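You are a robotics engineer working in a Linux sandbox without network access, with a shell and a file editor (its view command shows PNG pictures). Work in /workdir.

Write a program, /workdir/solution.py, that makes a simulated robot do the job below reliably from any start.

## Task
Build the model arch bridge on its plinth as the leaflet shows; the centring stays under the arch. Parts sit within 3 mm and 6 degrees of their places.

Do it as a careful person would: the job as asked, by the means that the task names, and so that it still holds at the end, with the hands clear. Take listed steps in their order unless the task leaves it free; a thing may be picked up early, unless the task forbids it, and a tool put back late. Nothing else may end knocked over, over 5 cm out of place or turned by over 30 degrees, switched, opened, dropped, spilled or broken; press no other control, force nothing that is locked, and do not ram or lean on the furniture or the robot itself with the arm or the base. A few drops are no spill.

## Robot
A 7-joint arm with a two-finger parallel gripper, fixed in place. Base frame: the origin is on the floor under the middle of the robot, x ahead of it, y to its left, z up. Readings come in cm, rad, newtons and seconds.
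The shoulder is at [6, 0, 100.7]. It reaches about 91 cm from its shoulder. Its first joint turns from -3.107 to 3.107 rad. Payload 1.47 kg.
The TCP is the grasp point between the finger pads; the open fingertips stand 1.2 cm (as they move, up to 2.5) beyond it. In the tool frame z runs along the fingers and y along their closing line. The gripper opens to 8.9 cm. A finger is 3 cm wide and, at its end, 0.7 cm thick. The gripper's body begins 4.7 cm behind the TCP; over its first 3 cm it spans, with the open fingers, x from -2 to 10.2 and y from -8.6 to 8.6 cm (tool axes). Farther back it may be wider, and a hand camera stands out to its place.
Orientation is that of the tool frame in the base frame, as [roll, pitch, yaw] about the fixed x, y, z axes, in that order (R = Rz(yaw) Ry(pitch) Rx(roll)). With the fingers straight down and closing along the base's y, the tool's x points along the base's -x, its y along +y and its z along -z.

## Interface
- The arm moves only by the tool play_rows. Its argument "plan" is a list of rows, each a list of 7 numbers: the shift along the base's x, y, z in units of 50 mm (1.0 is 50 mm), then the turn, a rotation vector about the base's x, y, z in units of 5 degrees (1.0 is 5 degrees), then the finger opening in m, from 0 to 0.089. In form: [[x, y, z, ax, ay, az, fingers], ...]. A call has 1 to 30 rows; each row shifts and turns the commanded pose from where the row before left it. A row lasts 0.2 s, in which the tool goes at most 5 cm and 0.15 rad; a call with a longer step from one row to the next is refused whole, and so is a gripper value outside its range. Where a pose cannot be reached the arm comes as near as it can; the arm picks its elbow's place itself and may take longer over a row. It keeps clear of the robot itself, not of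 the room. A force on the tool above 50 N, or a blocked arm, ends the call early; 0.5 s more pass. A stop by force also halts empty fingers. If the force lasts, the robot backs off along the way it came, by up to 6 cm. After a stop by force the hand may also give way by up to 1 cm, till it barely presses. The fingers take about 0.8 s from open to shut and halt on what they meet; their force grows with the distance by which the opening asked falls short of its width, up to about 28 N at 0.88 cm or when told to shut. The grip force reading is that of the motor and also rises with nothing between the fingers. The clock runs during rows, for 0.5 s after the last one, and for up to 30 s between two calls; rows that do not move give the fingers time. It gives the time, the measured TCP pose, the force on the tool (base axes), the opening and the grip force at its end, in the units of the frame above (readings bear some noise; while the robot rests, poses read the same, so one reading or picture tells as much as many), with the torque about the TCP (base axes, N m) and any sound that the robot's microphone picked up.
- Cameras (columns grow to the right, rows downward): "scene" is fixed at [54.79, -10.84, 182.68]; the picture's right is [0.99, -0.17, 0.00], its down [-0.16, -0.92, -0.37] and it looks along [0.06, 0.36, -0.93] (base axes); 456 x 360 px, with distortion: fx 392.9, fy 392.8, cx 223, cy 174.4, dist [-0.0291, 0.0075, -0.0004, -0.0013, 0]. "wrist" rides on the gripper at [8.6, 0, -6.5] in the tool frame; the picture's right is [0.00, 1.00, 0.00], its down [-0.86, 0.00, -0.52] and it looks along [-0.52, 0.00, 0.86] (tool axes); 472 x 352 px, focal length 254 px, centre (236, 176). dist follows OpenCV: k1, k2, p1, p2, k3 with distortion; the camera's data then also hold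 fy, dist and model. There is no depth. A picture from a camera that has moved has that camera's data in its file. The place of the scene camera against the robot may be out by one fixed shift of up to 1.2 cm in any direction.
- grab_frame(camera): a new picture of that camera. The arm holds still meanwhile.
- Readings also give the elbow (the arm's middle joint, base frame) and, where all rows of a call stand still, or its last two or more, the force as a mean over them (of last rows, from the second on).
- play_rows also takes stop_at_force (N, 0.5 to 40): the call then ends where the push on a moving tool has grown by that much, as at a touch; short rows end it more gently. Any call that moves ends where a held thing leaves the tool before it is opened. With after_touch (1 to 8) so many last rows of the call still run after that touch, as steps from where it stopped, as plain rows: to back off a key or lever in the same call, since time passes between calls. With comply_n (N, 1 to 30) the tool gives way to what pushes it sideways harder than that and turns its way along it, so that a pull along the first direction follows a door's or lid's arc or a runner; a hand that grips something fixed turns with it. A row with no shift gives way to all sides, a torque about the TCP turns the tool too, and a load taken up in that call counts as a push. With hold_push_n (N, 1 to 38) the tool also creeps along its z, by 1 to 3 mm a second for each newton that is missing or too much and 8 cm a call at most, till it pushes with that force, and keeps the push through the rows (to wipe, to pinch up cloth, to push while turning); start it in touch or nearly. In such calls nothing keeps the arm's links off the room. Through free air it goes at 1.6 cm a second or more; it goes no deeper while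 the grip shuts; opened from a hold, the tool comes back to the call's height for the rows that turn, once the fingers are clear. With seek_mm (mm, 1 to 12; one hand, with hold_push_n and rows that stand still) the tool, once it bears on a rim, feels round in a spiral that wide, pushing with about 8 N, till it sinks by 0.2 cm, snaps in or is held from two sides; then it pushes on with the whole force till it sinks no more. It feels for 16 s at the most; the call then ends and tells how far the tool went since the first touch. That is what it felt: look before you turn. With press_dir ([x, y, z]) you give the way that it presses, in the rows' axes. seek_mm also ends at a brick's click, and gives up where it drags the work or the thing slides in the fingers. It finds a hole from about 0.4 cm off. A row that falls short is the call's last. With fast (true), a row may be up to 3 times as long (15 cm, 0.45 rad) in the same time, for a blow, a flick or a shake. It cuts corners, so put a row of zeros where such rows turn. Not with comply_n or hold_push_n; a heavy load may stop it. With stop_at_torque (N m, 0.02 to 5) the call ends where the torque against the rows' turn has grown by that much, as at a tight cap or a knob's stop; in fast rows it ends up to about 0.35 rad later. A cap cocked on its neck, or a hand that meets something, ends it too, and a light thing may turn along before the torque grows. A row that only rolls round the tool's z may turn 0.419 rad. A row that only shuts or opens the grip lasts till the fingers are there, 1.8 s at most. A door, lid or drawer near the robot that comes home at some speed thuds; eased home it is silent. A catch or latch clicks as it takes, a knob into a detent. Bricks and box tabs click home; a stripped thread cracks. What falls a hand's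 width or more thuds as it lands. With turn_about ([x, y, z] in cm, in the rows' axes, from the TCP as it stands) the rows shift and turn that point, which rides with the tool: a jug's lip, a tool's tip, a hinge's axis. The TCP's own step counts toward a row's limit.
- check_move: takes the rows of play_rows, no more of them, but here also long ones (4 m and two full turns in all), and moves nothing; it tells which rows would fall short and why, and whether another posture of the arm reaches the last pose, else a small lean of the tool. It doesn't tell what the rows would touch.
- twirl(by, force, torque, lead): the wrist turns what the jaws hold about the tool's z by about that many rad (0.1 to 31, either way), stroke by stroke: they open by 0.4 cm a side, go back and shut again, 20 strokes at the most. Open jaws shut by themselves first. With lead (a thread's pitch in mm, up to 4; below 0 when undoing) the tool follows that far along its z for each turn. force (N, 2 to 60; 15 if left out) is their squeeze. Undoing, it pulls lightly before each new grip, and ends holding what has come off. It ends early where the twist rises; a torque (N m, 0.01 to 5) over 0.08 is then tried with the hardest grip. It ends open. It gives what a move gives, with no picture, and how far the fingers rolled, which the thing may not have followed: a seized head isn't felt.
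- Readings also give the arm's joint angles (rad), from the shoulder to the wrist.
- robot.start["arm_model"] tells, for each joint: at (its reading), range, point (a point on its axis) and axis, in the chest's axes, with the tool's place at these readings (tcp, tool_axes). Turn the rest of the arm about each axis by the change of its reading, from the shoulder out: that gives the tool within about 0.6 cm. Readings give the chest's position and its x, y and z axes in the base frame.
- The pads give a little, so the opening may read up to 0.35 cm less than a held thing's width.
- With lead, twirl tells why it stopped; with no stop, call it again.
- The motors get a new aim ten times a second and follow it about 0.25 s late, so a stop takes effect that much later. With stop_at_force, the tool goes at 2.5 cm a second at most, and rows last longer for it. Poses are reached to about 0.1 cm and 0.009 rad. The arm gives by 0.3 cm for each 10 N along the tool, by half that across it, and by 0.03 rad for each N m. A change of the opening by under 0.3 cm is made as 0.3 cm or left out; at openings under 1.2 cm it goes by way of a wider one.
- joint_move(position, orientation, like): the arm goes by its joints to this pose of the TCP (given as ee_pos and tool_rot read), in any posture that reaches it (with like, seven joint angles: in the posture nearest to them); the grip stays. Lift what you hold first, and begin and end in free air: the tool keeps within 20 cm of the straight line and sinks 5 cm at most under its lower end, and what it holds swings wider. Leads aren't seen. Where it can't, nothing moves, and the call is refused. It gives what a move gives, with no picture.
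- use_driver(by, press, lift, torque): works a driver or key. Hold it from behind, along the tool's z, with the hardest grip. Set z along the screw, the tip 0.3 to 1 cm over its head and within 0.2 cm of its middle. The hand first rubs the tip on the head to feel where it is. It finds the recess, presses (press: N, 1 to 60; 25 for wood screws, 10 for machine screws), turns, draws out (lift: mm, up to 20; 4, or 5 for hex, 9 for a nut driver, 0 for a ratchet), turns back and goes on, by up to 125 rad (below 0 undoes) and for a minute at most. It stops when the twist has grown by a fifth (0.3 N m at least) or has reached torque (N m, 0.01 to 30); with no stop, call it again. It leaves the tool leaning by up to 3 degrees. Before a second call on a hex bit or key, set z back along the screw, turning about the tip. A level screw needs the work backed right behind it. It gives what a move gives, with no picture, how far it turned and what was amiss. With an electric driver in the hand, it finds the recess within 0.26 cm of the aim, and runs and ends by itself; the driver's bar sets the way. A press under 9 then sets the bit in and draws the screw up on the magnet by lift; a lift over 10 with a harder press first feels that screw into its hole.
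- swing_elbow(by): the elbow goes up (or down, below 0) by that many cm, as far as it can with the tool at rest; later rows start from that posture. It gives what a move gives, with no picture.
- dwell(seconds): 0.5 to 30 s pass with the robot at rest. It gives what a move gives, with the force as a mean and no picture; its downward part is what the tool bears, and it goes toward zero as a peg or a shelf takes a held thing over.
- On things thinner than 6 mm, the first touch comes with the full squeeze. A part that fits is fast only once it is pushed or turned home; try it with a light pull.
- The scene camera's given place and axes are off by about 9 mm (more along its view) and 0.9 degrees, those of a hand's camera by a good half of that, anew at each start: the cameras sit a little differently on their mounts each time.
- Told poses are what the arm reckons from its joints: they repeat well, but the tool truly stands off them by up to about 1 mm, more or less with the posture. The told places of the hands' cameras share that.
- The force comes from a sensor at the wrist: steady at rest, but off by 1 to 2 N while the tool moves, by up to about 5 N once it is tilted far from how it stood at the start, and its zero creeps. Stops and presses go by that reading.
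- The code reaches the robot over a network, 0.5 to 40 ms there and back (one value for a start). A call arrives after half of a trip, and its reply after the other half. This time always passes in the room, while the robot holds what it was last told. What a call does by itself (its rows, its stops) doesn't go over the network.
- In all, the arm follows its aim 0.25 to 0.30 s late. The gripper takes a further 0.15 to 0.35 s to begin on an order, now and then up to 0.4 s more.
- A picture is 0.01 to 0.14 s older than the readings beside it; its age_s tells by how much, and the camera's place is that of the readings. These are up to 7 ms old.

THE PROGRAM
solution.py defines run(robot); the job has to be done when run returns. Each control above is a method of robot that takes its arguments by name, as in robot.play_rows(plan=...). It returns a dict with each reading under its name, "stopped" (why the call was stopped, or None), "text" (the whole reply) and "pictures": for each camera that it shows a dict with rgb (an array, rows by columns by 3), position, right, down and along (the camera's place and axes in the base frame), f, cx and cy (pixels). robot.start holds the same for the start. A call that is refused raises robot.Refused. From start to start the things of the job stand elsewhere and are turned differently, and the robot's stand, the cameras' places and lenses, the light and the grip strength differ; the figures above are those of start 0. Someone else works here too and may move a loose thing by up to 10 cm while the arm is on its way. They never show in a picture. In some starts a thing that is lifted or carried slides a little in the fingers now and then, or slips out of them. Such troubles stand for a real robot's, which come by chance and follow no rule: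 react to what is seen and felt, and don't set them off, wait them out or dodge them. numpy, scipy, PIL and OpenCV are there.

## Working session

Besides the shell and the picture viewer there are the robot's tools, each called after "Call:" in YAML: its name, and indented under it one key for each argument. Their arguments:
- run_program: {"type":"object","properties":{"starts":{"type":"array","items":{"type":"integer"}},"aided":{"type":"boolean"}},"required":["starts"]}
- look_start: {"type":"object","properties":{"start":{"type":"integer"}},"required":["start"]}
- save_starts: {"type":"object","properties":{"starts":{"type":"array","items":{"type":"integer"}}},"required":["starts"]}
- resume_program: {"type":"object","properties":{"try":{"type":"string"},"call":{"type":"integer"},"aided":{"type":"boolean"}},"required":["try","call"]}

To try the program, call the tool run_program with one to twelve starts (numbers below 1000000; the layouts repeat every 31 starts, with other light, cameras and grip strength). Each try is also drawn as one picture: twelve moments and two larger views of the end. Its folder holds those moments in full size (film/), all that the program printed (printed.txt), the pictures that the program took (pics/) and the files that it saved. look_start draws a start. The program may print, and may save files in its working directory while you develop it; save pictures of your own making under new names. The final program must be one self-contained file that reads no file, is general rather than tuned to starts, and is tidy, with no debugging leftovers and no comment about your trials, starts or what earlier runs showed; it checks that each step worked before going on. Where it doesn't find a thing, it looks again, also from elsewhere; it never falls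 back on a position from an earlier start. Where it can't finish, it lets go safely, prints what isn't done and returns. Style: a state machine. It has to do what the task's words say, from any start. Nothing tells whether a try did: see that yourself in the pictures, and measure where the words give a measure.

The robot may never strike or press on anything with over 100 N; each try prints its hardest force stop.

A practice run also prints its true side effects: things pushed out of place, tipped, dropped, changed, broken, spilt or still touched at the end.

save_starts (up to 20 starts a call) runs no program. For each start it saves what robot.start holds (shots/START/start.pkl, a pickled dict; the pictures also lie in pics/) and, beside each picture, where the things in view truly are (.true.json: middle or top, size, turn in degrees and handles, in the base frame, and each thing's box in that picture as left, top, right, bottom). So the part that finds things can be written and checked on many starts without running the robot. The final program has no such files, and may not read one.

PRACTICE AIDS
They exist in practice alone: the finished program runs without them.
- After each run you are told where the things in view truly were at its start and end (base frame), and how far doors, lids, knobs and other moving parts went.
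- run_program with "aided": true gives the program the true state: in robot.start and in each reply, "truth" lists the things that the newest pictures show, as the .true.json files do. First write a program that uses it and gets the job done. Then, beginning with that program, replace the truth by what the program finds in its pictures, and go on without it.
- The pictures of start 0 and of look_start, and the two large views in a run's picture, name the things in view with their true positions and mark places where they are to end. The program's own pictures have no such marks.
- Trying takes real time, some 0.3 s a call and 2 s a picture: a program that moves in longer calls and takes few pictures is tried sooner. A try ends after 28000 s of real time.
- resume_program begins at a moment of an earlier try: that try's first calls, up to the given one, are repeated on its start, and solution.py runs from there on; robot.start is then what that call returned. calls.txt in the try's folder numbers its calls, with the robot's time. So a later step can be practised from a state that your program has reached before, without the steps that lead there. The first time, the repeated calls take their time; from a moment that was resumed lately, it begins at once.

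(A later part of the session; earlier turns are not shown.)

```bash
cd /workdir; cat src/k_plan* src/m_job* dev.py build.sh lib.py
```

```text
# ---------------------------------------------------------------- choosing what to do next

class Move:
    """Taking a part by a grip to a slot, or (with no slot) to a free spot on the board."""

    def __init__(self, part, grips, k, opening, target, slot=None):
        self.part, self.grip, self.opening, self.target, self.slot = part, grips[[k]], opening, target, slot


def varied(grips, costs, each=1):
    """The rows of the cheapest grips of each kind."""
    rows = leaders(-costs, grips.kinds, each)
    return rows[costs[rows] < np.inf]


class Planner:
    def __init__(self, bench):
        self.bench, self.kinematics, self.random = bench, bench.arm.kinematics, np.random.default_rng(0)
        self.failed = []

    def taking(self, part):
        """Each grip's cost and opening for taking the part; those like one that has failed there cost more."""
        grips = grips_for(part.shape)
        costs, openings = access(self.kinematics, part.shape, part.at, grips, self.bench.obstacles(but=part))
        tools = part.at @ grips.tools
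        for tool in self.failed:
            costs += 1.5 * (norm((tools - tool)[:, :3, :3]).max(1) < 0.3) * (norm((tools - tool)[:, :3, 3]) < 3)
        return costs, openings

    def leaving(self, slot, grips, obstacles, least=0.15):
        """Each grip's cost for leaving a part in the slot, and the part's pose there."""
        targets = self.bench.site @ np.array(slot.ways)
        costs = np.array([access(self.kinematics, slot.shape, at, grips, obstacles, least)[0] for at in targets])
        return costs.min(0), targets[costs.argmin(0)]

    def free_spots(self, shape, obstacles):
        """Poses in which the shape can lie free on the board within easy reach, and a cost for each."""
        site = self.bench.site
        things = [thing for thing in obstacles if thing.shape not in (BOARD, DESK_TOP)]
        places = np.array([(x, y, 2.0) for x in np.arange(-30, 31, 2) for y in np.arange(-13, 8, 2)])
        room = np.min([thing.distance(apply(site, places * [1, 1, 0.6])) for thing in things]
                      + [BOARD_X[1] - np.abs(places[:, 0]), places[:, 1] - BOARD_Y[0], BOARD_Y[1] - places[:, 1]], axis=0)
        worth = np.minimum(room, shape.radius + 3) - 0.12 * np.abs(norm(apply(site, places) - self.kinematics.shoulder) - 55)
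        chosen = leaders(worth, np.round(places[:, :2] / 9) @ [100, 1], 1)[:4]
        turns = (about_z(np.arange(12) * 30 * DEG)[:, None] @ shape.resting_turns()).reshape(-1, 3, 3)
        turns, middles = np.tile(turns, (len(chosen), 1, 1)), np.repeat(places[chosen], len(turns), 0)
        origins = middles - turns @ shape.middle
        origins[:, 2] = -np.min(turns[:, 2] @ shape.corners.T, axis=1)
        spots = poses(origins, turns)
        corners = shape.corners @ turns.transpose(0, 2, 1) + origins[:, None]
        on_board = np.all(within(corners[..., 0], BOARD_X) & within(corners[..., 1], BOARD_Y), axis=1)
        room = clearance(site @ spots, [(solid, 0.0) for solid in shape.solids], things)
        keep = on_board & (room > 1.0)
        return site @ spots[keep], 0.3 * (3 - room[keep]) + 0.5 * (turns[keep, 2, 2] < 0.9)

    def at_spots(self, shape, spots, grips, obstacles, least=0.15):
        """The cost of each grip (columns) at each spot (rows)."""
        rows = np.tile(np.arange(len(grips.costs)), len(spots))
        at = np.repeat(spots, len(grips.costs), 0)
        return access(self.kinematics, shape, at, grips[rows], obstacles, least)[0].reshape(len(spots), -1)

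    def by_a_spot(self, part, taking, leaving=None):
        """The move to the free spot from which a grip that suits the slot can best take the part again."""
        shape, grips, obstacles = part.shape, grips_for(part.shape), self.bench.obstacles(but=part)
        firsts, (spots, costs) = varied(grips, taking[0], 2)[:120], self.free_spots(shape, obstacles)
        if not len(firsts) or not len(spots):
            return None
        down = self.at_spots(shape, spots, grips[firsts], obstacles) + taking[0][firsts]
        costs = costs + down.min(1) + 20 * np.array([same_place(part, Thing(shape, at), 3) for at in spots])
        seconds = [] if leaving is None else varied(grips, leaving, 3)[:60]
        if len(seconds) and np.isfinite(costs).any():
            rows = np.flatnonzero(costs < np.inf)
            up = np.min(self.at_spots(shape, spots[rows], grips[seconds], obstacles) + leaving[seconds], axis=1)
            costs[rows] += np.minimum(up, 15 + 5 * np.abs(spots[rows, 2, 1]))
        best = np.argmin(costs)
        k = firsts[np.argmin(down[best])]
        log("by a spot", costs[best], down[best].min())
        return Move(part, grips, k, taking[1][k], spots[best]) if costs[best] < np.inf else None

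    def aside(self, parts):
        """A move that takes the first of the parts that can be taken out of the way."""
        for part in parts:
            move = self.by_a_spot(part, self.taking(part))
            if move:
                return move
        raise Trouble("no part can be reached")

    def next_move(self):
        """The next move, or None when the bridge stands."""
        bench = self.bench
        empty = [slot for slot in SLOTS if not bench.part_in(slot)]
        if not empty:
            return None
        step, shape = empty[0].step, empty[0].shape
        early = [bench.part_in(slot) for slot in SLOTS[::-1] if slot.step > step and slot not in empty]
        loose = [part for part in bench.parts if part not in bench.built()]
        plinth = bench.fixed(PLINTH)[0]
        astray = [part for part in loose if plinth.distance(part.middle * [1, 1, 0] + bench.site[2, 3] * Z) < 0.5]
        top = max(early + astray, key=lambda part: part.middle[2], default=None)
        if top and (top.shape is not shape or early):
            return self.aside(sorted(early + astray, key=lambda part: -part.middle[2]))
        slots = [slot for slot in empty if slot.shape is shape]
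        parts = [top] if top else [part for part in loose if part.shape is shape]
        grips, takings, leavings = grips_for(shape), [self.taking(part) for part in parts], []
        for slot in slots:
            planned = [Thing(s.shape, bench.site @ s.ways[0]) for s in empty if s.step < slot.step]
            near = [thing for thing in bench.obstacles() if thing not in parts]
            leavings.append(self.leaving(slot, grips, near + planned))
        table = np.array([[np.min(t[0] + l[0]) for l in leavings] for t in takings])
        table = np.minimum(table, [[min(8 + t[0].min(), 30)] for t in takings])
        table += [0 if slot.step == step else 100 for slot in slots]
        log("table", [slot.name for slot in slots], table)
        for i, j in sorted(zip(*linear_sum_assignment(table)), key=lambda pair: table[pair]):
            if slots[j].step == step:
                costs, targets = self.leaving(slots[j], grips, bench.obstacles(but=parts[i]))
                k = np.argmin(takings[i][0] + costs)
                if takings[i][0][k] + costs[k] < 12 + takings[i][0].min():
                    return Move(parts[i], grips, k, takings[i][1][k], targets[k], slots[j])
                move = self.by_a_spot(parts[i], takings[i], costs) if costs.min() < np.inf else None
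                if move:
                    return move
        places = [part.middle for part in parts] + [apply(bench.site @ slots[0].ways[0], shape.middle)]
        others = [part for part in loose if part not in parts]
        return self.aside(sorted(others, key=lambda part: part.distance(np.array(places)).min())[:3])


# ---------------------------------------------------------------- the job

MOST_TROUBLES, MOST_MOVES = 16, 40


class Job:
    """A state machine: each state is a method that returns the next one, or raises Trouble."""

    def __init__(self, robot):
        self.robot, self.arm = robot, Arm(robot)
        self.bench = Bench(self.arm)
        self.planner = Planner(self.bench)
        self.views, self.move, self.troubles, self.moves = [], None, 0, 0
        self.focus = np.zeros(3)

    def run(self):
        state = self.locate
        while state:
            try:
                log("STATE", state.__name__, self.arm.reading["time_s"])
                state = state()
            except Trouble as trouble:
                print(f"{state.__name__}: {trouble}")
                log("TROUBLE", trouble)
                self.troubles += 1
                if state == self.give_up:
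                    break
                elif self.troubles > MOST_TROUBLES:
                    state = self.give_up
                else:
                    state = self.locate if state == self.locate else self.recover
        undone = [slot.name for slot in SLOTS if not self.bench.part_in(slot)]
        print("Not done: " + ", ".join(undone) if undone else "The bridge stands.")

    def locate(self):
        """Finds the plinth."""
        picture = (self.robot.grab_frame(camera="scene") if self.troubles else self.robot.start)["pictures"]["scene"]
        self.views = self.bench.find_site(picture, -90 + (0, 40, -40)[self.troubles % 3])
        return self.survey

    def survey(self):
        """Looks over the whole board till all parts are found."""
        bench = self.bench
        for turn_by in (0, 35, -35):
            self.views += [bench.look(x, y + turn_by / 7, distance, yaw + turn_by, tilt)
                           for x, y, distance, yaw, tilt in SIDE_VIEWS + (PLINTH_VIEWS[::2] if turn_by else [])]
            bench.update(self.views)
            for seed in range(3):
                bench.find_missing(self.views, EVERYWHERE, 10 * seed + turn_by % 7)
            if not bench.missing():
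                return self.choose
        print("Not found: " + ", ".join(shape.name for shape in bench.missing()))
        return self.give_up

    def inspect(self):
        """Measures the parts round the last place of work, and looks for any that aren't where they were."""
        bench = self.bench
        x, y, z = apply(inverse(bench.site), self.focus)
        self.views = [bench.look(x, y, 24, yaw, tilt, z) for yaw, tilt in ((-60, -15), (-20, 15))]
        for view in self.views:
            bench.steady(view, slack=ARM_NOISE)
        bench.update(self.views)
        if bench.missing():
            self.views += [bench.look(x, y, 34, yaw, tilt) for yaw, tilt in ((-60, 25), (-100, 0), (-160, 0))]
            bench.update(self.views)
            for seed in range(2):
                bench.find_missing(self.views, ((x - 18, x + 18), (max(y - 18, -21), min(y + 18, 28))), 10 * seed)
        log("misses", self.bench)
        return self.survey if bench.missing() else self.choose

    def choose(self):
        """Picks the next part and its grip."""
        self.move, self.moves = self.planner.next_move(), self.moves + 1
        if self.move is None:
            return self.finish
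        log("MOVE", self.move)
        self.focus = self.move.part.middle
        return self.approach if self.moves < MOST_MOVES else self.give_up

    def approach(self):
        """Brings the open fingers to the part, measuring it on the way."""
        arm, bench, move = self.arm, self.bench, self.move
        part, grip, obstacles = move.part, move.grip.tools[0], bench.obstacles()
        arm.set_fingers(move.opening)
        backs = np.arange(STAND_OFF, 11.1, 1.5)
        tools = part.at @ grip @ np.array([pose(-back * Z) for back in backs])
        free = (clearance(tools, hand_solids(move.opening), obstacles) > 0.3) & (arm.kinematics.best(tools)[1] < np.inf)
        far = backs[max(np.argmin(np.r_[free, False]) - 1, 0)]
        posture = arm.kinematics.best(part.at @ grip, arm.joints)[0][0]
        arm.travel(part.at @ grip @ pose(-far * Z), obstacles, posture)
        for back in (STAND_OFF - 1, 0):
            view = arm.picture()
            bench.update([view])
            if bench.missing():
                raise Trouble("a part is no longer where it was")
            part.at = bench.refit(part, [view], spread=(0.15, 0.02))[0].at
            log("  part", part)
            if not arm.slide(part.at @ grip @ pose(-back * Z), speed=2.5 if back else 1.5, touch=4):
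                self.planner.failed.append(part.at @ grip)
                raise Trouble(f"the fingers don't get to the {part.shape.name}")
        return self.take

    def take(self):
        """Shuts the fingers on the part and lifts it."""
        arm, move = self.arm, self.move
        width = move.grip.widths[0]
        arm.set_fingers(width - 1.3)
        log("  width", arm.width, arm.reading["grip_force"], arm.force)
        if not -0.65 < arm.width - width < 0.3:
            self.planner.failed.append(arm.aim)
            raise Trouble(f"the fingers haven't closed properly on the {move.part.shape.name}")
        self.bench.parts.remove(move.part)
        arm.held = Thing(move.part.shape, inverse(move.grip.tools[0]))
        if not arm.slide(shifted(arm.aim, 3 * Z), speed=3):
            raise Trouble(f"the {move.part.shape.name} doesn't come up")
        self.bench.measure_held(arm.picture())
        return self.line_up

    def held_grip(self):
        """The grip as it has been measured."""
        grip, tool = self.move.grip, inverse(self.arm.held.at)
        contact = apply(tool @ inverse(grip.tools[0]), grip.contacts)
        return Grips(tool[None], grip.widths, contact, grip.kinds, grip.costs)

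    def line_up(self):
        """Carries the part to just over its place."""
        arm, bench, move = self.arm, self.bench, self.move
        held, obstacles = arm.held, bench.obstacles()
        target, height = move.target, move.slot.hover if move.slot else 2.5
        self.focus = apply(target, held.shape.middle)
        if move.slot:
            target = bench.fitted(move.slot, target)
        hover = shifted(target, height * Z)
        posture = arm.kinematics.best(target @ inverse(held.at), arm.joints)[0][0]
        slack = np.zeros(6)
        beside = shifted(hover @ inverse(held.at), -4.5 * bench.site[:3, 1])
        if move.slot and clearance(beside, hand_solids(arm.width, held), obstacles)[0] > 1:
            arm.travel(beside, obstacles, posture)
            view = arm.picture()
            bench.steady(view, held)
            bench.measure_held(view)
            slack = view.slack
            if not arm.slide(view.tool @ inverse(view.hand) @ hover @ inverse(held.at), speed=4):
                raise Trouble("the way to the bridge is blocked")
        else:
            arm.travel(hover @ inverse(held.at), obstacles, posture)
        foot = held.shape.middle * [1, 1, 0]
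        for _ in range(4):
            view = arm.picture()
            view.slack = slack
            bench.steady(view, held, slack=ARM_NOISE / 2)
            bench.measure_held(view)
            self.to_told = view.tool @ inverse(view.hand)
            miss = difference(view.hand @ held.at, hover)
            log("  hover miss", miss, difference(arm.aim, view.tool))
            if norm(miss[3:]) < 0.012 and norm(miss[:3]) < 0.4:
                arm.slide(shifted(arm.aim, apply(hover, foot) - apply(view.hand @ held.at, foot)), speed=2)
                break
            arm.slide(self.to_told @ hover @ inverse(held.at), speed=3)
        cost, openings = access(arm.kinematics, held.shape, target, self.held_grip(), obstacles, least=0.04)
        log("  access", cost, openings)
        if cost[0] == np.inf:
            raise Trouble(f"the {held.shape.name} has slid too far in the fingers to be set there")
        move.opening, self.seat_pose, self.aimed = openings[0], shifted(arm.aim, -height * Z), target
        return self.lower

    def lower(self):
        """Lets the part down till it bears; where it catches on something, tries a little to the side."""
        arm, move, site = self.arm, self.move, self.bench.site
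        shape, seat = arm.held.shape, self.seat_pose
        for attempt in range(6):
            before = arm.force, arm.moment
            if arm.aim[2, 3] - seat[2, 3] < 1.0 or arm.slide(shifted(seat, 0.9 * Z), speed=1.2, touch=3):
                arm.slide(shifted(seat, -0.5 * Z), speed=0.5, touch=3)
            self.check_hold()
            gap = arm.measured[2, 3] - seat[2, 3]
            log("  gap", gap, arm.force - before[0], arm.moment - before[1], arm.reading["stopped"])
            if gap < 0.25 or not move.slot:
                break
            arm.slide(shifted(arm.aim, -0.15 * Z), speed=1)
            arm.rest()
            force, moment = arm.force - before[0], arm.moment - before[1]
            contact = arm.aim[:3, 3] + 100 * np.cross(force, moment) / (force @ force)
            side = -np.sign((contact - apply(arm.aim @ arm.held.at, shape.middle)) @ site[:3, :3])
            log("  caught", force @ site[:3, :3], (contact - apply(arm.aim @ arm.held.at, shape.middle)) @ site[:3, :3])
            shift = 0.08 * (side[0] * site[:3, 0] if gap > 1.2 else side[1] * site[:3, 1])
            seat = shifted(seat, shift)
            arm.slide(shifted(arm.aim, 0.5 * Z), speed=2)
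            arm.slide(shifted(seat, (gap + 0.4) * Z), speed=2)
            arm.rest()
        else:
            raise Trouble(f"the {shape.name} doesn't go into its place")
        if move.slot and shape is PIER:
            arm.slide(shifted(arm.aim, (PIER_SET_IN + 0.13) * self.aimed[:3, 0]), speed=0.6)
            arm.rest()
            log("  pushed", arm.force - before[0])
        return self.release

    def check_hold(self):
        if self.arm.width < self.move.grip.widths[0] - 0.8:
            raise Trouble(f"the {self.arm.held.shape.name} has slipped out")

    def release(self):
        """Opens the fingers and draws them back."""
        arm = self.arm
        part = Thing(arm.held.shape, inverse(self.to_told) @ arm.measured @ arm.held.at)
        arm.set_fingers(self.move.opening)
        arm.held = None
        self.bench.parts.append(part)
        log("  released", part)
        if not arm.slide(arm.aim @ pose(-STAND_OFF * Z), speed=2.5, touch=5):
            raise Trouble("the fingers don't come free")
        return self.inspect

    def recover(self):
        """Gets the hand free and empty."""
        return None

    def give_up(self):
        return None

    def finish(self):
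        """Takes the hand clear."""
        self.bench.look(0, 0, 36, -70, -10, 5)
        return None


def run(robot):
    Job(robot).run()


# ======== development logging
import time,pickle,os,traceback
np.set_printoptions(precision=3,suppress=True,linewidth=200)
_L=open('log.txt','w'); _S={'n':0,'job':None,'truth':{}, 'rec':[], 't0':time.time()}
_N={'bridge pier':PIER,'arch centring':CENTRING,'arch stone':STONE,'keystone':KEYSTONE,'roadway':ROADWAY}
def _f(a):
    j=_S['job']
    if isinstance(a,Thing):
        p=inverse(j.bench.site)@a.at
        tr=[t for t in _S.get('last',[]) if _N.get(t['name']) is a.shape]
        e=min([a.middle-t['centre'] for t in tr],key=norm) if tr else None
        return f"{a.shape.name} mid{apply(p,a.shape.middle).round(2)} rpy{Rotation.from_matrix(p[:3,:3]).as_euler('xyz',degrees=True).round(1)}"+(f" err{e.round(2)}" if e is not None else '')
    if isinstance(a,View):
        _S['n']+=1
        _S['rec'].append(dict(pic=j.arm.last_picture,g=j.arm.width,site=j.bench.site,mount=j.arm.mount.correction,parts=[(p.shape.name,p.at) for p in j.bench.parts],held=j.arm.held and (j.arm.held.shape.name,j.arm.held.at),truth=_S.get('last')))
        c=inverse(j.bench.site)@a.camera
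        return f"#{_S['n']-1} call{_S.get('calls')} cam{c[:3,3].round(1)}"
    if isinstance(a,Move):
        def td(tool):
            z=(inverse(j.bench.site)@tool)[:3]; return f"z{z[:,2].round(2)} x{z[:,0].round(1)} tcp{z[:,3].round(1)}"
        return f"{_f(a.part)} -> {a.slot.name if a.slot else _f(Thing(a.part.shape,a.target))} kind {a.grip.kinds[0]} open {a.opening:.1f} | {td(a.part.at@a.grip.tools[0])} | {td(a.target@a.grip.tools[0])}"
    if isinstance(a,Bench):
        o=[]
        for s in SLOTS:
            c=[p for p in a.parts if p.shape is s.shape and s.miss(a.site,p)[0]<1.5]
            if c: o.append(f"{s.name}{((c[0].middle-apply(s.nearest(a.site,c[0].at),s.shape.middle))@a.site[:3,:3]*10).round(1)}{s.miss(a.site,c[0])[1]/DEG:.1f}")
        return ' '.join(o)
    if isinstance(a,(float,np.floating)): return f"{a:.3f}"
    return str(a).replace('np.float64','')
def log(*a):
    _L.write(' '.join(map(_f,a))+(f" [real {time.time()-_S['t0']:.0f} cpu {time.process_time():.0f}]" if a[0]=='STATE' else '')+'\n'); _L.flush()
class _R:
    def __init__(s,r): s.r=r; _S['calls']=0
    def __getattr__(s,k):
        v=getattr(s.r,k)
        if k in('start','Refused'): return v
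        def call(**kw):
            o=v(**kw); _S['calls']+=1
            if o.get('truth') and k=='grab_frame': _S['last']=o['truth']
            if o.get('stopped') or o.get('sound') or 'thud' in o.get('text',''): log('   call',_S['calls'],k,o.get('stopped'),o.get('sound'))
            return o
        return call
def run(robot):
    _S['job']=job=Job(_R(robot))
    try: job.run()
    except Exception: traceback.print_exc(); log(traceback.format_exc())
    for r in _S['rec']:
        r['pic']=dict(r['pic']); r['pic']['rgb']=cv2.imencode('.png',np.asarray(r['pic']['rgb']))[1]
    pickle.dump(dict(rec=_S['rec'],start={k:v for k,v in robot.start.items() if k!='pictures'}),open('rec.pkl','wb'))
#!/bin/bash
# build.sh [dev.py]: concatenates the sources to solution.py; without an argument the log() lines are stripped
cd /workdir
if [ -n "$1" ]; then cat src/*.py "$1" > solution.py; else cat src/*.py | grep -vE '^\s*(if [^:]*: )?log\(' > solution.py; fi
python -c "import ast;ast.parse(open('solution.py').read())" && wc -l solution.py
import glob,pickle,time,sys,json
def log(*a): pass
for _f in sorted(glob.glob('/workdir/src/[a-y]_*.py')): exec(compile(open(_f).read(),_f,'exec'))
np.set_printoptions(precision=2,suppress=True,linewidth=170)
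def P(x,y,z,yaw): return pose((x,y,z),turn(Z*yaw*DEG))
def desc(p): return f"{p[:3,3].round(2)} {Rotation.from_matrix(p[:3,:3]).as_euler('xyz',degrees=True).round(1)}"
def draw(view,things,k=2,others=()):
    im=cv2.resize(view.colour.clip(0,255).astype('uint8')[:,:,::-1],None,fx=k,fy=k,interpolation=cv2.INTER_CUBIC)
    for t in things:
        m=Marks(t,view,list(things)+list(others),2.0)
        for p,o,c in zip(m.pixels,m.offsets,m.contrast):
            cv2.circle(im,tuple(((p+.5)*k-.5).round().astype(int)),1,(255,0,0) if c>2.5 and abs(o)<1 else (0,0,255),-1)
    return np.ascontiguousarray(im[::-1,::-1])
```

```bash
cd /workdir; cat runs/010_start21/log.txt | cut -c1-260 | grep -v "^rivals" | head -330
```

```text
STATE locate 0.000 [real 0 cpu 1]
picture #0 call3 cam[  0.  -21.7  42.5]
overview 0.726 ((0.9478237769663804), 195.0)
picture #1 call6 cam[12.4 -2.1 27.1]
picture #2 call9 cam[-1.6  1.5 29.9]
picture #3 call12 cam[  0.1 -18.8  23.1]
picture #4 call15 cam[-16.5  -2.9  24.6]
picture #5 call18 cam[ 3.8 -6.3 29.1]
site [(0.73), (0.74), (0.81), (0.56), (0.93), (0.33), (0.85)] [50.598 28.643 81.552] [-0.361  0.587  0.321 -0.007  0.01   0.004]
STATE survey 28.700 [real 50 cpu 6]
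picture #6 call21 cam[-43.5  -3.   33.5]
picture #7 call24 cam[15.9 -5.1 31.7]
picture #8 call27 cam[ 29.3 -15.8  35.3]
picture #9 call30 cam[34.9  0.3 36.3]
picture #10 call33 cam[-18.3  -3.5  32.8]
picture #11 call36 cam[-28.7 -19.1  42.1]
found roadway mid[ -0.01 -13.03   0.91] rpy[-0.6 -0.1  1. ] err[-0.06  0.08  0.09]
found pier mid[32.8   6.48  5.36] rpy[   0.1    0.2 -174.1] err[ 0.01 -0.07  0.06]
found pier mid[-27.46   5.35   5.34] rpy[ -0.1   0.2 180. ] err[ 0.07 -0.09  0.1 ]
found centring mid[-24.47  -3.61   3.24] rpy[  -0.7   -0.2 -176.7] err[ 0.01 -0.03  0.12]
found keystone mid[21.5  -5.55  1.63] rpy[  0.7  -0.3 -47.1] err[ 0.01 -0.03  0.08]
found arch stone mid[30.97 -5.43  1.38] rpy[   0.5   -0.1 -172.7] err[-0.04  0.03  0.01]
found arch stone mid[-29.   -12.64   1.37] rpy[  0.9  -0.4 174. ] err[0.   0.03 0.08]
found arch stone mid[-21.99 -13.6    1.36] rpy[ -0.5  -0.  -63.1] err[-0.05  0.08  0.06]
found arch stone mid[ 19.96 -14.92   1.36] rpy[ 0.5  0.5 92.2] err[-0.03  0.07  0.03]
STATE choose 61.900 [real 154 cpu 43]
table ['left pier', 'right pier'] [[0.327 0.328]
 [0.09  0.092]]
MOVE pier mid[-27.46   5.35   5.34] rpy[ -0.1   0.2 180. ] err[ 0.07 -0.09  0.1 ] -> left pier kind 18 open 6.2 | z[ 0.  0. -1.] x[ 1. -0.  0.] tcp[-28.1   5.3   9.5] | z[-0.  0. -1.] x[ 1. -0. -0.] tcp[-10.6   0.   10.7]
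STATE approach 61.900 [real 169 cpu 58]
picture #12 call40 cam[-20.1   5.6  27.1]
  refit roadway None [0. 0. 0. 0. 0. 0.]
  refit pier None [0. 0. 0. 0. 0. 0.]
  refit pier 0.975 [-0.014  0.046  0.02   0.007  0.007 -0.004]
  refit centring 0.926 [-0.154 -0.024 -0.249  0.016  0.017 -0.01 ]
  refit keystone None [0. 0. 0. 0. 0. 0.]
  refit arch stone None [0. 0. 0. 0. 0. 0.]
  refit arch stone 0.951 [-0.026 -0.034 -0.069 -0.002 -0.007  0.002]
  refit arch stone 0.921 [-0.041 -0.065  0.015 -0.013  0.007 -0.012]
  refit arch stone None [0. 0. 0. 0. 0. 0.]
  part pier mid[-27.45   5.37   5.36] rpy[ -0.1  -0.4 179.8] err[ 0.09 -0.08  0.12]
picture #13 call43 cam[-20.    5.7  20. ]
  refit roadway None [0. 0. 0. 0. 0. 0.]
  refit pier None [0. 0. 0. 0. 0. 0.]
  refit pier 0.956 [-0.018 -0.015 -0.068 -0.002  0.     0.002]
  refit centring 0.943 [-0.111 -0.047 -0.187  0.008  0.008 -0.01 ]
  refit keystone None [0. 0. 0. 0. 0. 0.]
  refit arch stone None [0. 0. 0. 0. 0. 0.]
  refit arch stone None [-0.014 -0.063 -0.045 -0.003 -0.006 -0.002]
  refit arch stone None [0. 0. 0. 0. 0. 0.]
  refit arch stone None [0. 0. 0. 0. 0. 0.]
  part pier mid[-27.46   5.36   5.29] rpy[ -0.   -0.3 179.9] err[ 0.07 -0.09  0.05]
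STATE take 108.200 [real 235 cpu 58]
  width 4.390 27.700 [0.2 0.1 0.3]
picture #14 call48 cam[-20.    5.8  18.9]
  held [(0.94)] [-0.058  0.032 -0.064 -0.009  0.012  0.004]
STATE line_up 112.300 [real 246 cpu 59]
picture #15 call53 cam[-2.1 -4.2 19. ]
  steady [-0.027  0.059  0.076 -0.001 -0.002  0.003] [(0.85)]
  held [(0.93)] [ 0.004  0.013 -0.005 -0.001 -0.001 -0.002]
picture #16 call56 cam[-2.   0.2 19. ]
  steady [-0.03   0.059  0.05  -0.001 -0.002  0.003] [(0.75)]
  held [(0.92)] [-0.005  0.016  0.01  -0.004  0.001 -0.   ]
  hover miss [-0.017  0.057  0.019  0.001 -0.004 -0.001] [ 0.036 -0.062  0.024  0.003  0.001  0.   ]
  access [0.06] [6.2]
STATE lower 122.000 [real 268 cpu 59]
   call 59 play_rows stopped in row 8: the force on the tool changed by as much as was asked; the commanded pose now lies on the row's line, as far along as the tool got None
  not arrived stopped in row 8: the force on the tool changed by as much as was asked; the commanded pose now lies on the row's line, as far along as the tool got [-0.02   0.043 -1.074 -0.002 -0.002 -0.   ]
  gap 0.574 [0.1 0.2 1.8] [-0.05 -0.02  0.  ] stopped in row 8: the force on the tool changed by as much as was asked; the commanded pose now lies on the row's line, as far along as the tool got
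  caught [-0.569 -0.154  4.299] [ 1.852 -0.396  4.42 ]
   call 65 play_rows stopped in row 7: the force on the tool changed by as much as was asked; the commanded pose now lies on the row's line, as far along as the tool got None
  not arrived stopped in row 7: the force on the tool changed by as much as was asked; the commanded pose now lies on the row's line, as far along as the tool got [ 0.037 -0.03  -1.045 -0.002  0.001 -0.   ]
  gap 0.545 [-0.2  0.1  1.8] [ 0.   -0.02  0.01] stopped in row 7: the force on the tool changed by as much as was asked; the commanded pose now lies on the row's line, as far along as the tool got
  caught [-0.568 -0.295  3.999] [0.798 0.083 4.316]
   call 71 play_rows stopped in row 8: the force on the tool changed by as much as was asked; the commanded pose now lies on the row's line, as far along as the tool got None
  not arrived stopped in row 8: the force on the tool changed by as much as was asked; the commanded pose now lies on the row's line, as far along as the tool got [-0.1    0.033 -1.034  0.006 -0.001 -0.001]
  gap 0.534 [-0.1 -0.1  1.6] [ 0.05 -0.01  0.01] stopped in row 8: the force on the tool changed by as much as was asked; the commanded pose now lies on the row's line, as far along as the tool got
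  caught [-0.284 -0.719  4.398] [-3.203  0.469  4.033]
   call 77 play_rows stopped in row 12: the force on the tool changed by as much as was asked; the commanded pose now lies on the row's line, as far along as the tool got None
  not arrived stopped in row 12: the force on the tool changed by as much as was asked; the commanded pose now lies on the row's line, as far along as the tool got [ 0.024 -0.023 -0.554 -0.001  0.003  0.001]
  gap 0.054 [0.1 0.  2.1] [-0.07  0.02  0.  ] stopped in row 12: the force on the tool changed by as much as was asked; the commanded pose now lies on the row's line, as far along as the tool got
  pushed [ 1.9 -1.8  1.7]
STATE release 148.700 [real 336 cpu 59]
  released pier mid[-10.2   -0.06   6.55] rpy[   0.1    0.3 -180. ] err[-0.41  0.35 -1.88]
STATE inspect 153.000 [real 342 cpu 59]
picture #17 call84 cam[ -2.2 -12.8  24.9]
picture #18 call87 cam[-6.4 -1.  30. ]
  steady [-0.015  0.015  0.066  0.    -0.001  0.001] [(0.8), (0.88)]
  steady [-0.005  0.025  0.007  0.    -0.001  0.002] [(0.74), (0.89)]
  refit roadway 0.809 [-0.097 -0.021 -0.084 -0.02   0.004  0.006]
  refit pier None [0. 0. 0. 0. 0. 0.]
  refit centring 0.891 [-0.035  0.048 -0.073 -0.013  0.01  -0.005]
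  refit keystone None [0. 0. 0. 0. 0. 0.]
  refit arch stone None [0. 0. 0. 0. 0. 0.]
  refit arch stone 0.891 [ 0.038  0.083 -0.004  0.009 -0.01   0.008]
  refit arch stone 0.952 [-0.057  0.067 -0.046 -0.003  0.006 -0.006]
  refit arch stone None [0. 0. 0. 0. 0. 0.]
  refit pier 0.899 [-0.007  0.016  0.003  0.006  0.002 -0.001]
misses left pier[-1.9 -0.6  0.6]0.0
STATE choose 158.700 [real 351 cpu 60]
table ['right pier'] [[0.328]]
MOVE pier mid[32.8   6.48  5.36] rpy[   0.1    0.2 -174.1] err[ 0.01 -0.07  0.06] -> right pier kind 55 open 6.2 | z[ 0.18  0.02 -0.98] x[-1.  -0.1 -0.2] tcp[31.9  6.4  7. ] | z[-0.17  0.   -0.98] x[ 1.   0.  -0.2] tcp[10.9 -0.   8.2]
STATE approach 158.700 [real 359 cpu 68]
picture #19 call92 cam[21.1  4.9 22.9]
  refit roadway None [0. 0. 0. 0. 0. 0.]
  refit pier 0.910 [-0.063  0.039 -0.001 -0.003 -0.    -0.006]
  refit centring None [0. 0. 0. 0. 0. 0.]
  refit keystone None [0. 0. 0. 0. 0. 0.]
  refit arch stone 0.754 [-0.052  0.039 -0.096  0.004  0.005 -0.008]
  refit arch stone None [0. 0. 0. 0. 0. 0.]
  refit arch stone None [0. 0. 0. 0. 0. 0.]
  refit arch stone None [0. 0. 0. 0. 0. 0.]
  refit pier None [ 0.  0.  0.  0. -0.  0.]
  part pier mid[32.72  6.48  5.35] rpy[   0.3    0.3 -174.4] err[-0.05 -0.01  0.06]
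picture #20 call95 cam[22.2  5.1 16. ]
  refit roadway None [0. 0. 0. 0. 0. 0.]
  refit pier 0.883 [ 0.004 -0.046 -0.075  0.004  0.    -0.005]
  refit centring None [0. 0. 0. 0. 0. 0.]
  refit keystone None [0. 0. 0. 0. 0. 0.]
  refit arch stone 0.925 [-0.047 -0.068 -0.148 -0.004 -0.005 -0.005]
  refit arch stone None [0. 0. 0. 0. 0. 0.]
  refit arch stone None [0. 0. 0. 0. 0. 0.]
  refit arch stone None [0. 0. 0. 0. 0. 0.]
  refit pier None [ 0.  0.  0.  0. -0.  0.]
  part pier mid[32.77  6.44  5.28] rpy[   0.1    0.1 -174.6] err[-0.04 -0.08 -0.01]
STATE take 184.300 [real 400 cpu 69]
  width 4.390 28.000 [-0.2  0.5  0.8]
picture #21 call100 cam[23.   5.1 14.9]
  held [(0.8)] [ 0.04   0.002 -0.009 -0.003  0.    -0.001]
STATE line_up 188.400 [real 412 cpu 69]
picture #22 call104 cam[19.6 -4.2 15.2]
  steady [ 0.056 -0.024 -0.016 -0.    -0.002  0.   ] [(0.92), (0.0)]
  held [(0.89)] [ 0.025  0.016 -0.013 -0.003  0.001 -0.001]
picture #23 call107 cam[19.4  0.3 15.2]
  steady [ 0.083 -0.044  0.002 -0.    -0.002  0.   ] [(0.94), (0.0)]
  held [(0.9)] [-0.003  0.     0.003 -0.    -0.     0.   ]
  hover miss [-0.074 -0.015 -0.004  0.004 -0.     0.003] [ 0.046  0.058 -0.002 -0.003  0.    -0.003]
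  access [0.081] [6.2]
STATE lower 198.600 [real 439 cpu 69]
   call 110 play_rows stopped in row 7: the force on the tool changed by as much as was asked; the commanded pose now lies on the row's line, as far along as the tool got None
  not arrived stopped in row 7: the force on the tool changed by as much as was asked; the commanded pose now lies on the row's line, as far along as the tool got [-0.024 -0.036 -0.986  0.004 -0.002  0.003]
  gap 0.486 [-0.2  0.2  1.6] [-0.04 -0.02  0.  ] stopped in row 7: the force on the tool changed by as much as was asked; the commanded pose now lies on the row's line, as far along as the tool got
  caught [-0.359  0.342  4.201] [ 1.181 -2.011  1.835]
   call 116 play_rows stopped in row 12: the force on the tool changed by as much as was asked; the commanded pose now lies on the row's line, as far along as the tool got None
  not arrived stopped in row 12: the force on the tool changed by as much as was asked; the commanded pose now lies on the row's line, as far along as the tool got [-0.057  0.01  -0.536 -0.003 -0.    -0.007]
  gap 0.036 [-0.2 -0.2  1.9] [-0.03 -0.04 -0.02] stopped in row 12: the force on the tool changed by as much as was asked; the commanded pose now lies on the row's line, as far along as the tool got
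  pushed [-0.4  1.4  1.9]
STATE release 212.000 [real 475 cpu 69]
  released pier mid[10.08  0.01  6.56] rpy[0.2 0.3 0.4] err[ 0.32 -0.4  -1.9 ]
STATE inspect 216.100 [real 483 cpu 69]
picture #24 call124 cam[ 17.8 -12.8  25. ]
picture #25 call127 cam[13.6 -0.9 30. ]
  steady [ 0.129 -0.13   0.058 -0.    -0.002  0.003] [(0.93), (0.8), (0.89)]
  steady [ 0.06  -0.067  0.06  -0.001 -0.     0.003] [(0.84), (0.75), (0.69)]
  refit roadway 0.839 [ 0.085 -0.133 -0.015 -0.004  0.008  0.002]
  refit centring None [ 0.092 -0.091 -0.086 -0.    -0.017  0.005]
  refit keystone None [ 0.067 -0.138  0.034  0.002 -0.003 -0.014]
  refit arch stone None [0. 0. 0. 0. 0. 0.]
  refit arch stone None [0. 0. 0. 0. 0. 0.]
  refit arch stone None [0. 0. 0. 0. 0. 0.]
  refit arch stone None [0. 0. 0. 0. 0. 0.]
  refit pier 0.883 [ 0.054 -0.008 -0.017  0.007  0.004  0.005]
  refit pier 0.885 [-0.033 -0.015  0.022 -0.001 -0.001  0.001]
misses left pier[-1.  -0.4  0.4]0.6 right pier[ 0.6 -0.2  0.8]0.5
STATE choose 222.500 [real 494 cpu 70]
table ['centring'] [[0.004]]
MOVE centring mid[-24.53  -3.55   3.17] rpy[   0.2   -0.2 -177. ] err[0.01 0.06 0.05] -> centring kind 54 open 6.2 | z[-0. -0. -1.] x[-1.  -0.1  0. ] tcp[-24.5  -3.5   4.9] | z[ 0.  0. -1.] x[1. 0. 0.] tcp[0.  0.  6.2]
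STATE approach 222.500 [real 500 cpu 76]
picture #26 call131 cam[-32.4  -4.3  22.6]
  refit roadway None [0. 0. 0. 0. 0. 0.]
  refit centring 0.934 [-0.057 -0.032  0.133  0.003 -0.009 -0.001]
  refit keystone None [0. 0. 0. 0. 0. 0.]
  refit arch stone None [0. 0. 0. 0. 0. 0.]
  refit arch stone 0.985 [-0.055 -0.093 -0.101 -0.008 -0.006 -0.009]
  refit arch stone 0.883 [ 0.007 -0.11  -0.013 -0.004 -0.013 -0.005]
  refit arch stone None [0. 0. 0. 0. 0. 0.]
  refit pier 0.971 [-0.083 -0.094  0.025 -0.012 -0.012 -0.016]
  refit pier None [ 0.  0.  0.  0. -0.  0.]
  part centring mid[-24.56  -3.64   3.29] rpy[  -0.2    0.1 -177. ] err[-0.08  0.02  0.17]
picture #27 call134 cam[-32.5  -4.3  15.6]
  refit roadway None [0. 0. 0. 0. 0. 0.]
  refit centring 0.727 [ 0.112 -0.24  -0.055  0.029  0.057 -0.004]
  refit keystone None [0. 0. 0. 0. 0. 0.]
  refit arch stone None [0. 0. 0. 0. 0. 0.]
  refit arch stone 0.990 [-0.082 -0.097 -0.136 -0.007 -0.003 -0.01 ]
  refit arch stone 0.903 [ 0.002 -0.12  -0.042 -0.001 -0.015 -0.005]
  refit arch stone None [0. 0. 0. 0. 0. 0.]
  refit pier None [-0.086 -0.065 -0.    -0.002 -0.006 -0.017]
  refit pier None [ 0.  0.  0.  0. -0.  0.]
  part centring mid[-24.57  -3.63   3.2 ] rpy[  -0.5    0.1 -176.9] err[-0.08  0.03  0.08]
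STATE take 243.000 [real 530 cpu 76]
  width 4.390 27.800 [-0.5  0.3  0.5]
picture #28 call139 cam[-32.5  -4.4  14.6]
  held [(0.95)] [-0.    -0.04   0.086  0.006 -0.008  0.007]
STATE line_up 247.100 [real 541 cpu 76]
picture #29 call144 cam[ 7.8 -4.  18.3]
  steady [ 0.036 -0.048  0.069 -0.001 -0.002  0.002] [(0.91), (0.92), (0.92)]
  held [(0.91)] [ 0.019 -0.032  0.034  0.002  0.006  0.002]
picture #30 call147 cam[ 7.9  0.4 18.2]
  steady [ 0.061 -0.044  0.072 -0.001 -0.003  0.001] [(0.82), (0.68), (0.99)]
  held [(0.8)] [-0.01  -0.021 -0.022  0.004 -0.004  0.002]
  hover miss [-0.091  0.043 -0.053 -0.008 -0.     0.003] [ 0.049 -0.081  0.032  0.003  0.001 -0.001]
  access [0.021] [6.2]
STATE lower 258.100 [real 571 cpu 77]
   call 150 play_rows stopped in row 13: the force on the tool changed by as much as was asked; the commanded pose now lies on the row's line, as far along as the tool got None
  not arrived stopped in row 13: the force on the tool changed by as much as was asked; the commanded pose now lies on the row's line, as far along as the tool got [-0.048 -0.004 -0.611 -0.002  0.005  0.001]
  gap 0.111 [-0.4  0.   2.5] [0.12 0.   0.05] stopped in row 13: the force on the tool changed by as much as was asked; the commanded pose now lies on the row's line, as far along as the tool got
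STATE release 265.900 [real 593 cpu 77]
  released centring mid[-0.07  0.05  4.46] rpy[ 0.5  0.1 -0.2] err[ 0.1   0.03 -5.39]
STATE inspect 270.000 [real 601 cpu 77]
picture #31 call155 cam[  7.8 -12.8  22.8]
picture #32 call158 cam[ 3.6 -1.  27.9]
  steady [ 0.11  -0.079  0.073 -0.    -0.002  0.002] [(0.85), (0.96), (0.84), (0.63)]
  steady [ 0.069 -0.052  0.093 -0.002 -0.001  0.001] [(0.83), (0.88), (0.87), (0.82)]
  refit roadway 0.819 [-0.032  0.03   0.049 -0.003 -0.005  0.   ]
  refit keystone None [0. 0. 0. 0. 0. 0.]
  refit arch stone None [0. 0. 0. 0. 0. 0.]
  refit arch stone None [0. 0. 0. 0. 0. 0.]
  refit arch stone None [ 0.039 -0.064 -0.046  0.009  0.001 -0.006]
  refit arch stone None [0. 0. 0. 0. 0. 0.]
  refit pier 0.928 [ 0.007 -0.028 -0.009 -0.005  0.    -0.004]
  refit pier 0.913 [-0.016 -0.045 -0.016 -0.006 -0.001 -0.002]
  refit centring 0.846 [-0.038 -0.057 -0.016 -0.007 -0.002  0.006]
misses left pier[-0.9 -0.4  0.3]0.3 right pier[ 0.6 -0.5  0.6]0.3 centring[-0.7 -0.   0.8]0.4
STATE choose 275.400 [real 611 cpu 77]
table ['left lower stone', 'right lower stone', 'left upper stone', 'right upper stone'] [[  2.27    2.27  100.897 100.892]
 [  2.182   2.182 100.927 100.922]
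 [  2.597   2.598 101.148 101.147]
 [  2.296   2.297 100.909 100.905]]
MOVE arch stone mid[-29.04 -12.57   1.36] rpy[  0.1  -0.5 174.4] err[0.03 0.11 0.07] -> left lower stone kind 58 open 6.2 | z[ 0.63 -0.06 -0.77] x[-0.8  0.1 -0.6] tcp[-30.8 -12.4   3.5] | z[ 0.14 -0.   -0.99] x[1.  0.  0.1] tcp[-6.8  0.   8.7]
STATE approach 275.400 [real 620 cpu 87]
picture #33 call162 cam[-48. -11.  12.]
  refit roadway 0.673 [-0.085  0.042 -0.046 -0.006  0.004 -0.006]
  refit keystone None [-0.024 -0.084  0.17   0.004  0.003 -0.005]
  refit arch stone None [0. 0. 0. 0. 0. 0.]
  refit arch stone 0.930 [-0.023 -0.068 -0.06  -0.007 -0.017  0.001]
  refit arch stone 0.888 [ 0.004 -0.037  0.035 -0.004 -0.025 -0.002]
  refit arch stone None [-0.156 -0.146  0.072  0.003 -0.019  0.002]
  refit pier None [ 0.  0.  0.  0.  0. -0.]
  refit pier None [ 0.  0.  0. -0.  0. -0.]
  refit centring None [ 0.  0.  0.  0. -0.  0.]
  part arch stone mid[-29.06 -12.64   1.32] rpy[ -0.2   0.3 174.4] err[-0.04  0.07  0.03]
picture #34 call165 cam[-43.6 -11.6   6.2]
  refit roadway None [-0.117 -0.083 -0.035  0.004 -0.022  0.012]
  refit keystone None [-0.012 -0.06   0.078  0.023  0.02  -0.008]
  refit arch stone None [0. 0. 0. 0. 0. 0.]
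  refit arch stone 0.885 [ 0.067 -0.088 -0.027  0.002 -0.01   0.013]
  refit arch stone None [0. 0. 0. 0. 0. 0.]
  refit arch stone None [-0.044 -0.026 -0.133  0.009  0.004  0.004]
  refit pier None [ 0.  0.  0.  0.  0. -0.]
  refit pier None [ 0.  0.  0. -0.  0. -0.]
  refit centring None [ 0.  0.  0.  0. -0.  0.]
  part arch stone mid[-28.98 -12.68   1.3 ] rpy[ -0.5   0.6 174.4] err[-0.01 -0.01  0.01]
STATE take 299.100 [real 654 cpu 87]
  width 4.390 28.100 [0.3 0.6 1.1]
picture #35 call170 cam[-40.9 -11.8   6.1]
  held [(0.9)] [ 0.111 -0.054 -0.047 -0.003  0.002  0.004]
STATE line_up 303.300 [real 666 cpu 87]
picture #36 call175 cam[-0.   0.3 21.2]
  steady [ 0.039 -0.03   0.003 -0.001 -0.001  0.   ] [(0.8), (0.93), (0.0), (0.87)]
  held [(0.85)] [ 0.031  0.028 -0.033  0.004  0.001 -0.003]
  hover miss [-0.107  0.118  0.009  0.004  0.007 -0.006] [ 0.049 -0.024 -0.051 -0.005 -0.003  0.003]
  access [1.113] [6.2]
STATE lower 311.700 [real 688 cpu 88]
   call 178 play_rows stopped in row 12: the force on the tool changed by as much as was asked; the commanded pose now lies on the row's line, as far along as the tool got None
  not arrived stopped in row 12: the force on the tool changed by as much as was asked; the commanded pose now lies on the row's line, as far along as the tool got [-0.017 -0.011 -0.51   0.004  0.002 -0.003]
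  gap 0.010 [0.  0.2 0.6] [ 0.    0.   -0.01] stopped in row 12: the force on the tool changed by as much as was asked; the commanded pose now lies on the row's line, as far along as the tool got
STATE release 318.900 [real 707 cpu 88]
  released arch stone mid[-6.59 -0.01  6.09] rpy[  0.1 -48.3   0.3] err[-0.03  0.12 -4.85]
STATE inspect 323.000 [real 715 cpu 88]
picture #37 call183 cam[  1.3 -12.8  24.4]
picture #38 call186 cam[-2.8 -1.1 29.5]
  steady [ 0.044 -0.039  0.09  -0.002 -0.002 -0.   ] [(0.87), (0.88), (0.93), (0.81), (0.89)]
  steady [ 0.047  0.001  0.017 -0.002 -0.002  0.   ] [(0.76), (0.95), (0.94), (0.91), (0.93)]
  refit roadway 0.768 [-0.191  0.007 -0.263 -0.019  0.005  0.002]
  refit keystone None [0. 0. 0. 0. 0. 0.]
  refit arch stone None [0. 0. 0. 0. 0. 0.]
  refit arch stone 0.970 [ 0.081 -0.061 -0.055 -0.008 -0.007  0.001]
  refit arch stone None [0. 0. 0. 0. 0. 0.]
  refit pier 0.913 [ 0.004 -0.017  0.014  0.001 -0.001 -0.005]
  refit pier 0.951 [ 0.082  0.043 -0.086  0.007 -0.009 -0.003]
  refit centring 0.915 [-0.07  -0.043  0.021 -0.005  0.01   0.001]
  refit arch stone 0.940 [ 0.046 -0.026  0.001  0.    -0.013 -0.01 ]
misses left pier[-0.8 -0.5  0.5]0.4 right pier[ 0.6 -0.5  0.6]0.3 centring[-0.8 -0.5  1. ]0.4 left lower stone[-0.8  0.1  0.6]1.1
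STATE choose 329.100 [real 727 cpu 89]
table ['right lower stone', 'left upper stone', 'right upper stone'] [[  2.27  100.911 100.892]
 [  2.343 101.045 101.026]
 [  2.297 100.923 100.905]]
MOVE arch stone mid[-21.99 -13.57   1.25] rpy[ -0.2  -0.6 -63.4] err[-0.02  0.1  -0.04] -> right lower stone kind 14 open 6.2 | z[ 0.29 -0.58 -0.76] x[-0.3  0.7 -0.7] tcp[-22.8 -12.    3.3] | z[-0.14 -0.   -0.99] x[-1.   0.   0.1] tcp[6.8 0.  8.7]
STATE approach 329.100 [real 735 cpu 96]
picture #39 call190 cam[-30.8   3.4  11.5]
  refit roadway 0.820 [-0.057 -0.198 -0.049 -0.001 -0.002 -0.002]
  refit keystone None [0. 0. 0. 0. 0. 0.]
  refit arch stone None [0. 0. 0. 0. 0. 0.]
  refit arch stone 0.957 [ 0.006 -0.028  0.015 -0.013 -0.008 -0.004]
  refit arch stone None [-0.068 -0.031  0.137 -0.033 -0.009  0.002]
  refit pier None [ 0.  0.  0.  0. -0.  0.]
  refit pier None [ 0.  0.  0. -0.  0. -0.]
  refit centring None [ 0.  0.  0. -0. -0. -0.]
  refit arch stone None [0. 0. 0. 0. 0. 0.]
  part arch stone mid[-21.99 -13.57   1.27] rpy[  0.2  -1.1 -63.6] err[-0.03  0.1  -0.02]
picture #40 call193 cam[-28.8  -0.6   6.1]
  refit roadway 0.806 [ 0.048 -0.421 -0.168  0.033 -0.031  0.001]
  refit keystone None [0. 0. 0. 0. 0. 0.]
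  refit arch stone None [0. 0. 0. 0. 0. 0.]
  refit arch stone 0.861 [-0.013 -0.08  -0.01   0.013 -0.022 -0.006]
  refit arch stone None [0. 0. 0. 0. 0. 0.]
  refit pier None [ 0.  0.  0.  0. -0.  0.]
  refit pier None [ 0.  0.  0. -0.  0. -0.]
  refit centring None [ 0.  0.  0. -0. -0. -0.]
  refit arch stone None [0. 0. 0. 0. 0. 0.]
  part arch stone mid[-21.96 -13.67   1.26] rpy[  1.   -0.  -63.9] err[-0.07  0.   -0.03]
STATE take 351.400 [real 770 cpu 97]
  width 4.390 28.000 [-0.4  0.4  0.4]
picture #41 call198 cam[-27.6  -3.2   6.2]
  held [(0.88)] [ 0.143 -0.014 -0.123  0.004  0.005 -0.002]
STATE line_up 355.300 [real 781 cpu 97]
picture #42 call202 cam[-0.1 -0.3 21.1]
  steady [ 0.061 -0.077  0.061 -0.003 -0.001  0.001] [(0.81), (0.0), (0.78), (0.89), (0.0)]
  held [(0.67), (0.92)] [-0.025 -0.007  0.026  0.005 -0.005 -0.004]
  hover miss [-0.095  0.049 -0.022  0.009  0.004 -0.005] [ 0.001  0.071 -0.024  0.001 -0.002 -0.001]
  access [1.119] [6.2]
STATE lower 361.800 [real 799 cpu 97]
   call 205 play_rows stopped in row 13: the force on the tool changed by as much as was asked; the commanded pose now lies on the row's line, as far along as the tool got None
  not arrived stopped in row 13: the force on the tool changed by as much as was asked; the commanded pose now lies on the row's line, as far along as the tool got [-0.006 -0.084 -0.588 -0.001  0.003 -0.001]
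  gap 0.088 [-0.3 -0.2  0.8] [0.08 0.01 0.01] stopped in row 13: the force on the tool changed by as much as was asked; the commanded pose now lies on the row's line, as far along as the tool got
STATE release 369.100 [real 820 cpu 97]
  released arch stone mid[6.49 0.02 6.16] rpy[-0.3 47.5  0.2] err[-0.   -0.05 -4.8 ]
STATE inspect 373.500 [real 828 cpu 97]
picture #43 call211 cam[ 14.2 -12.8  24.5]
```

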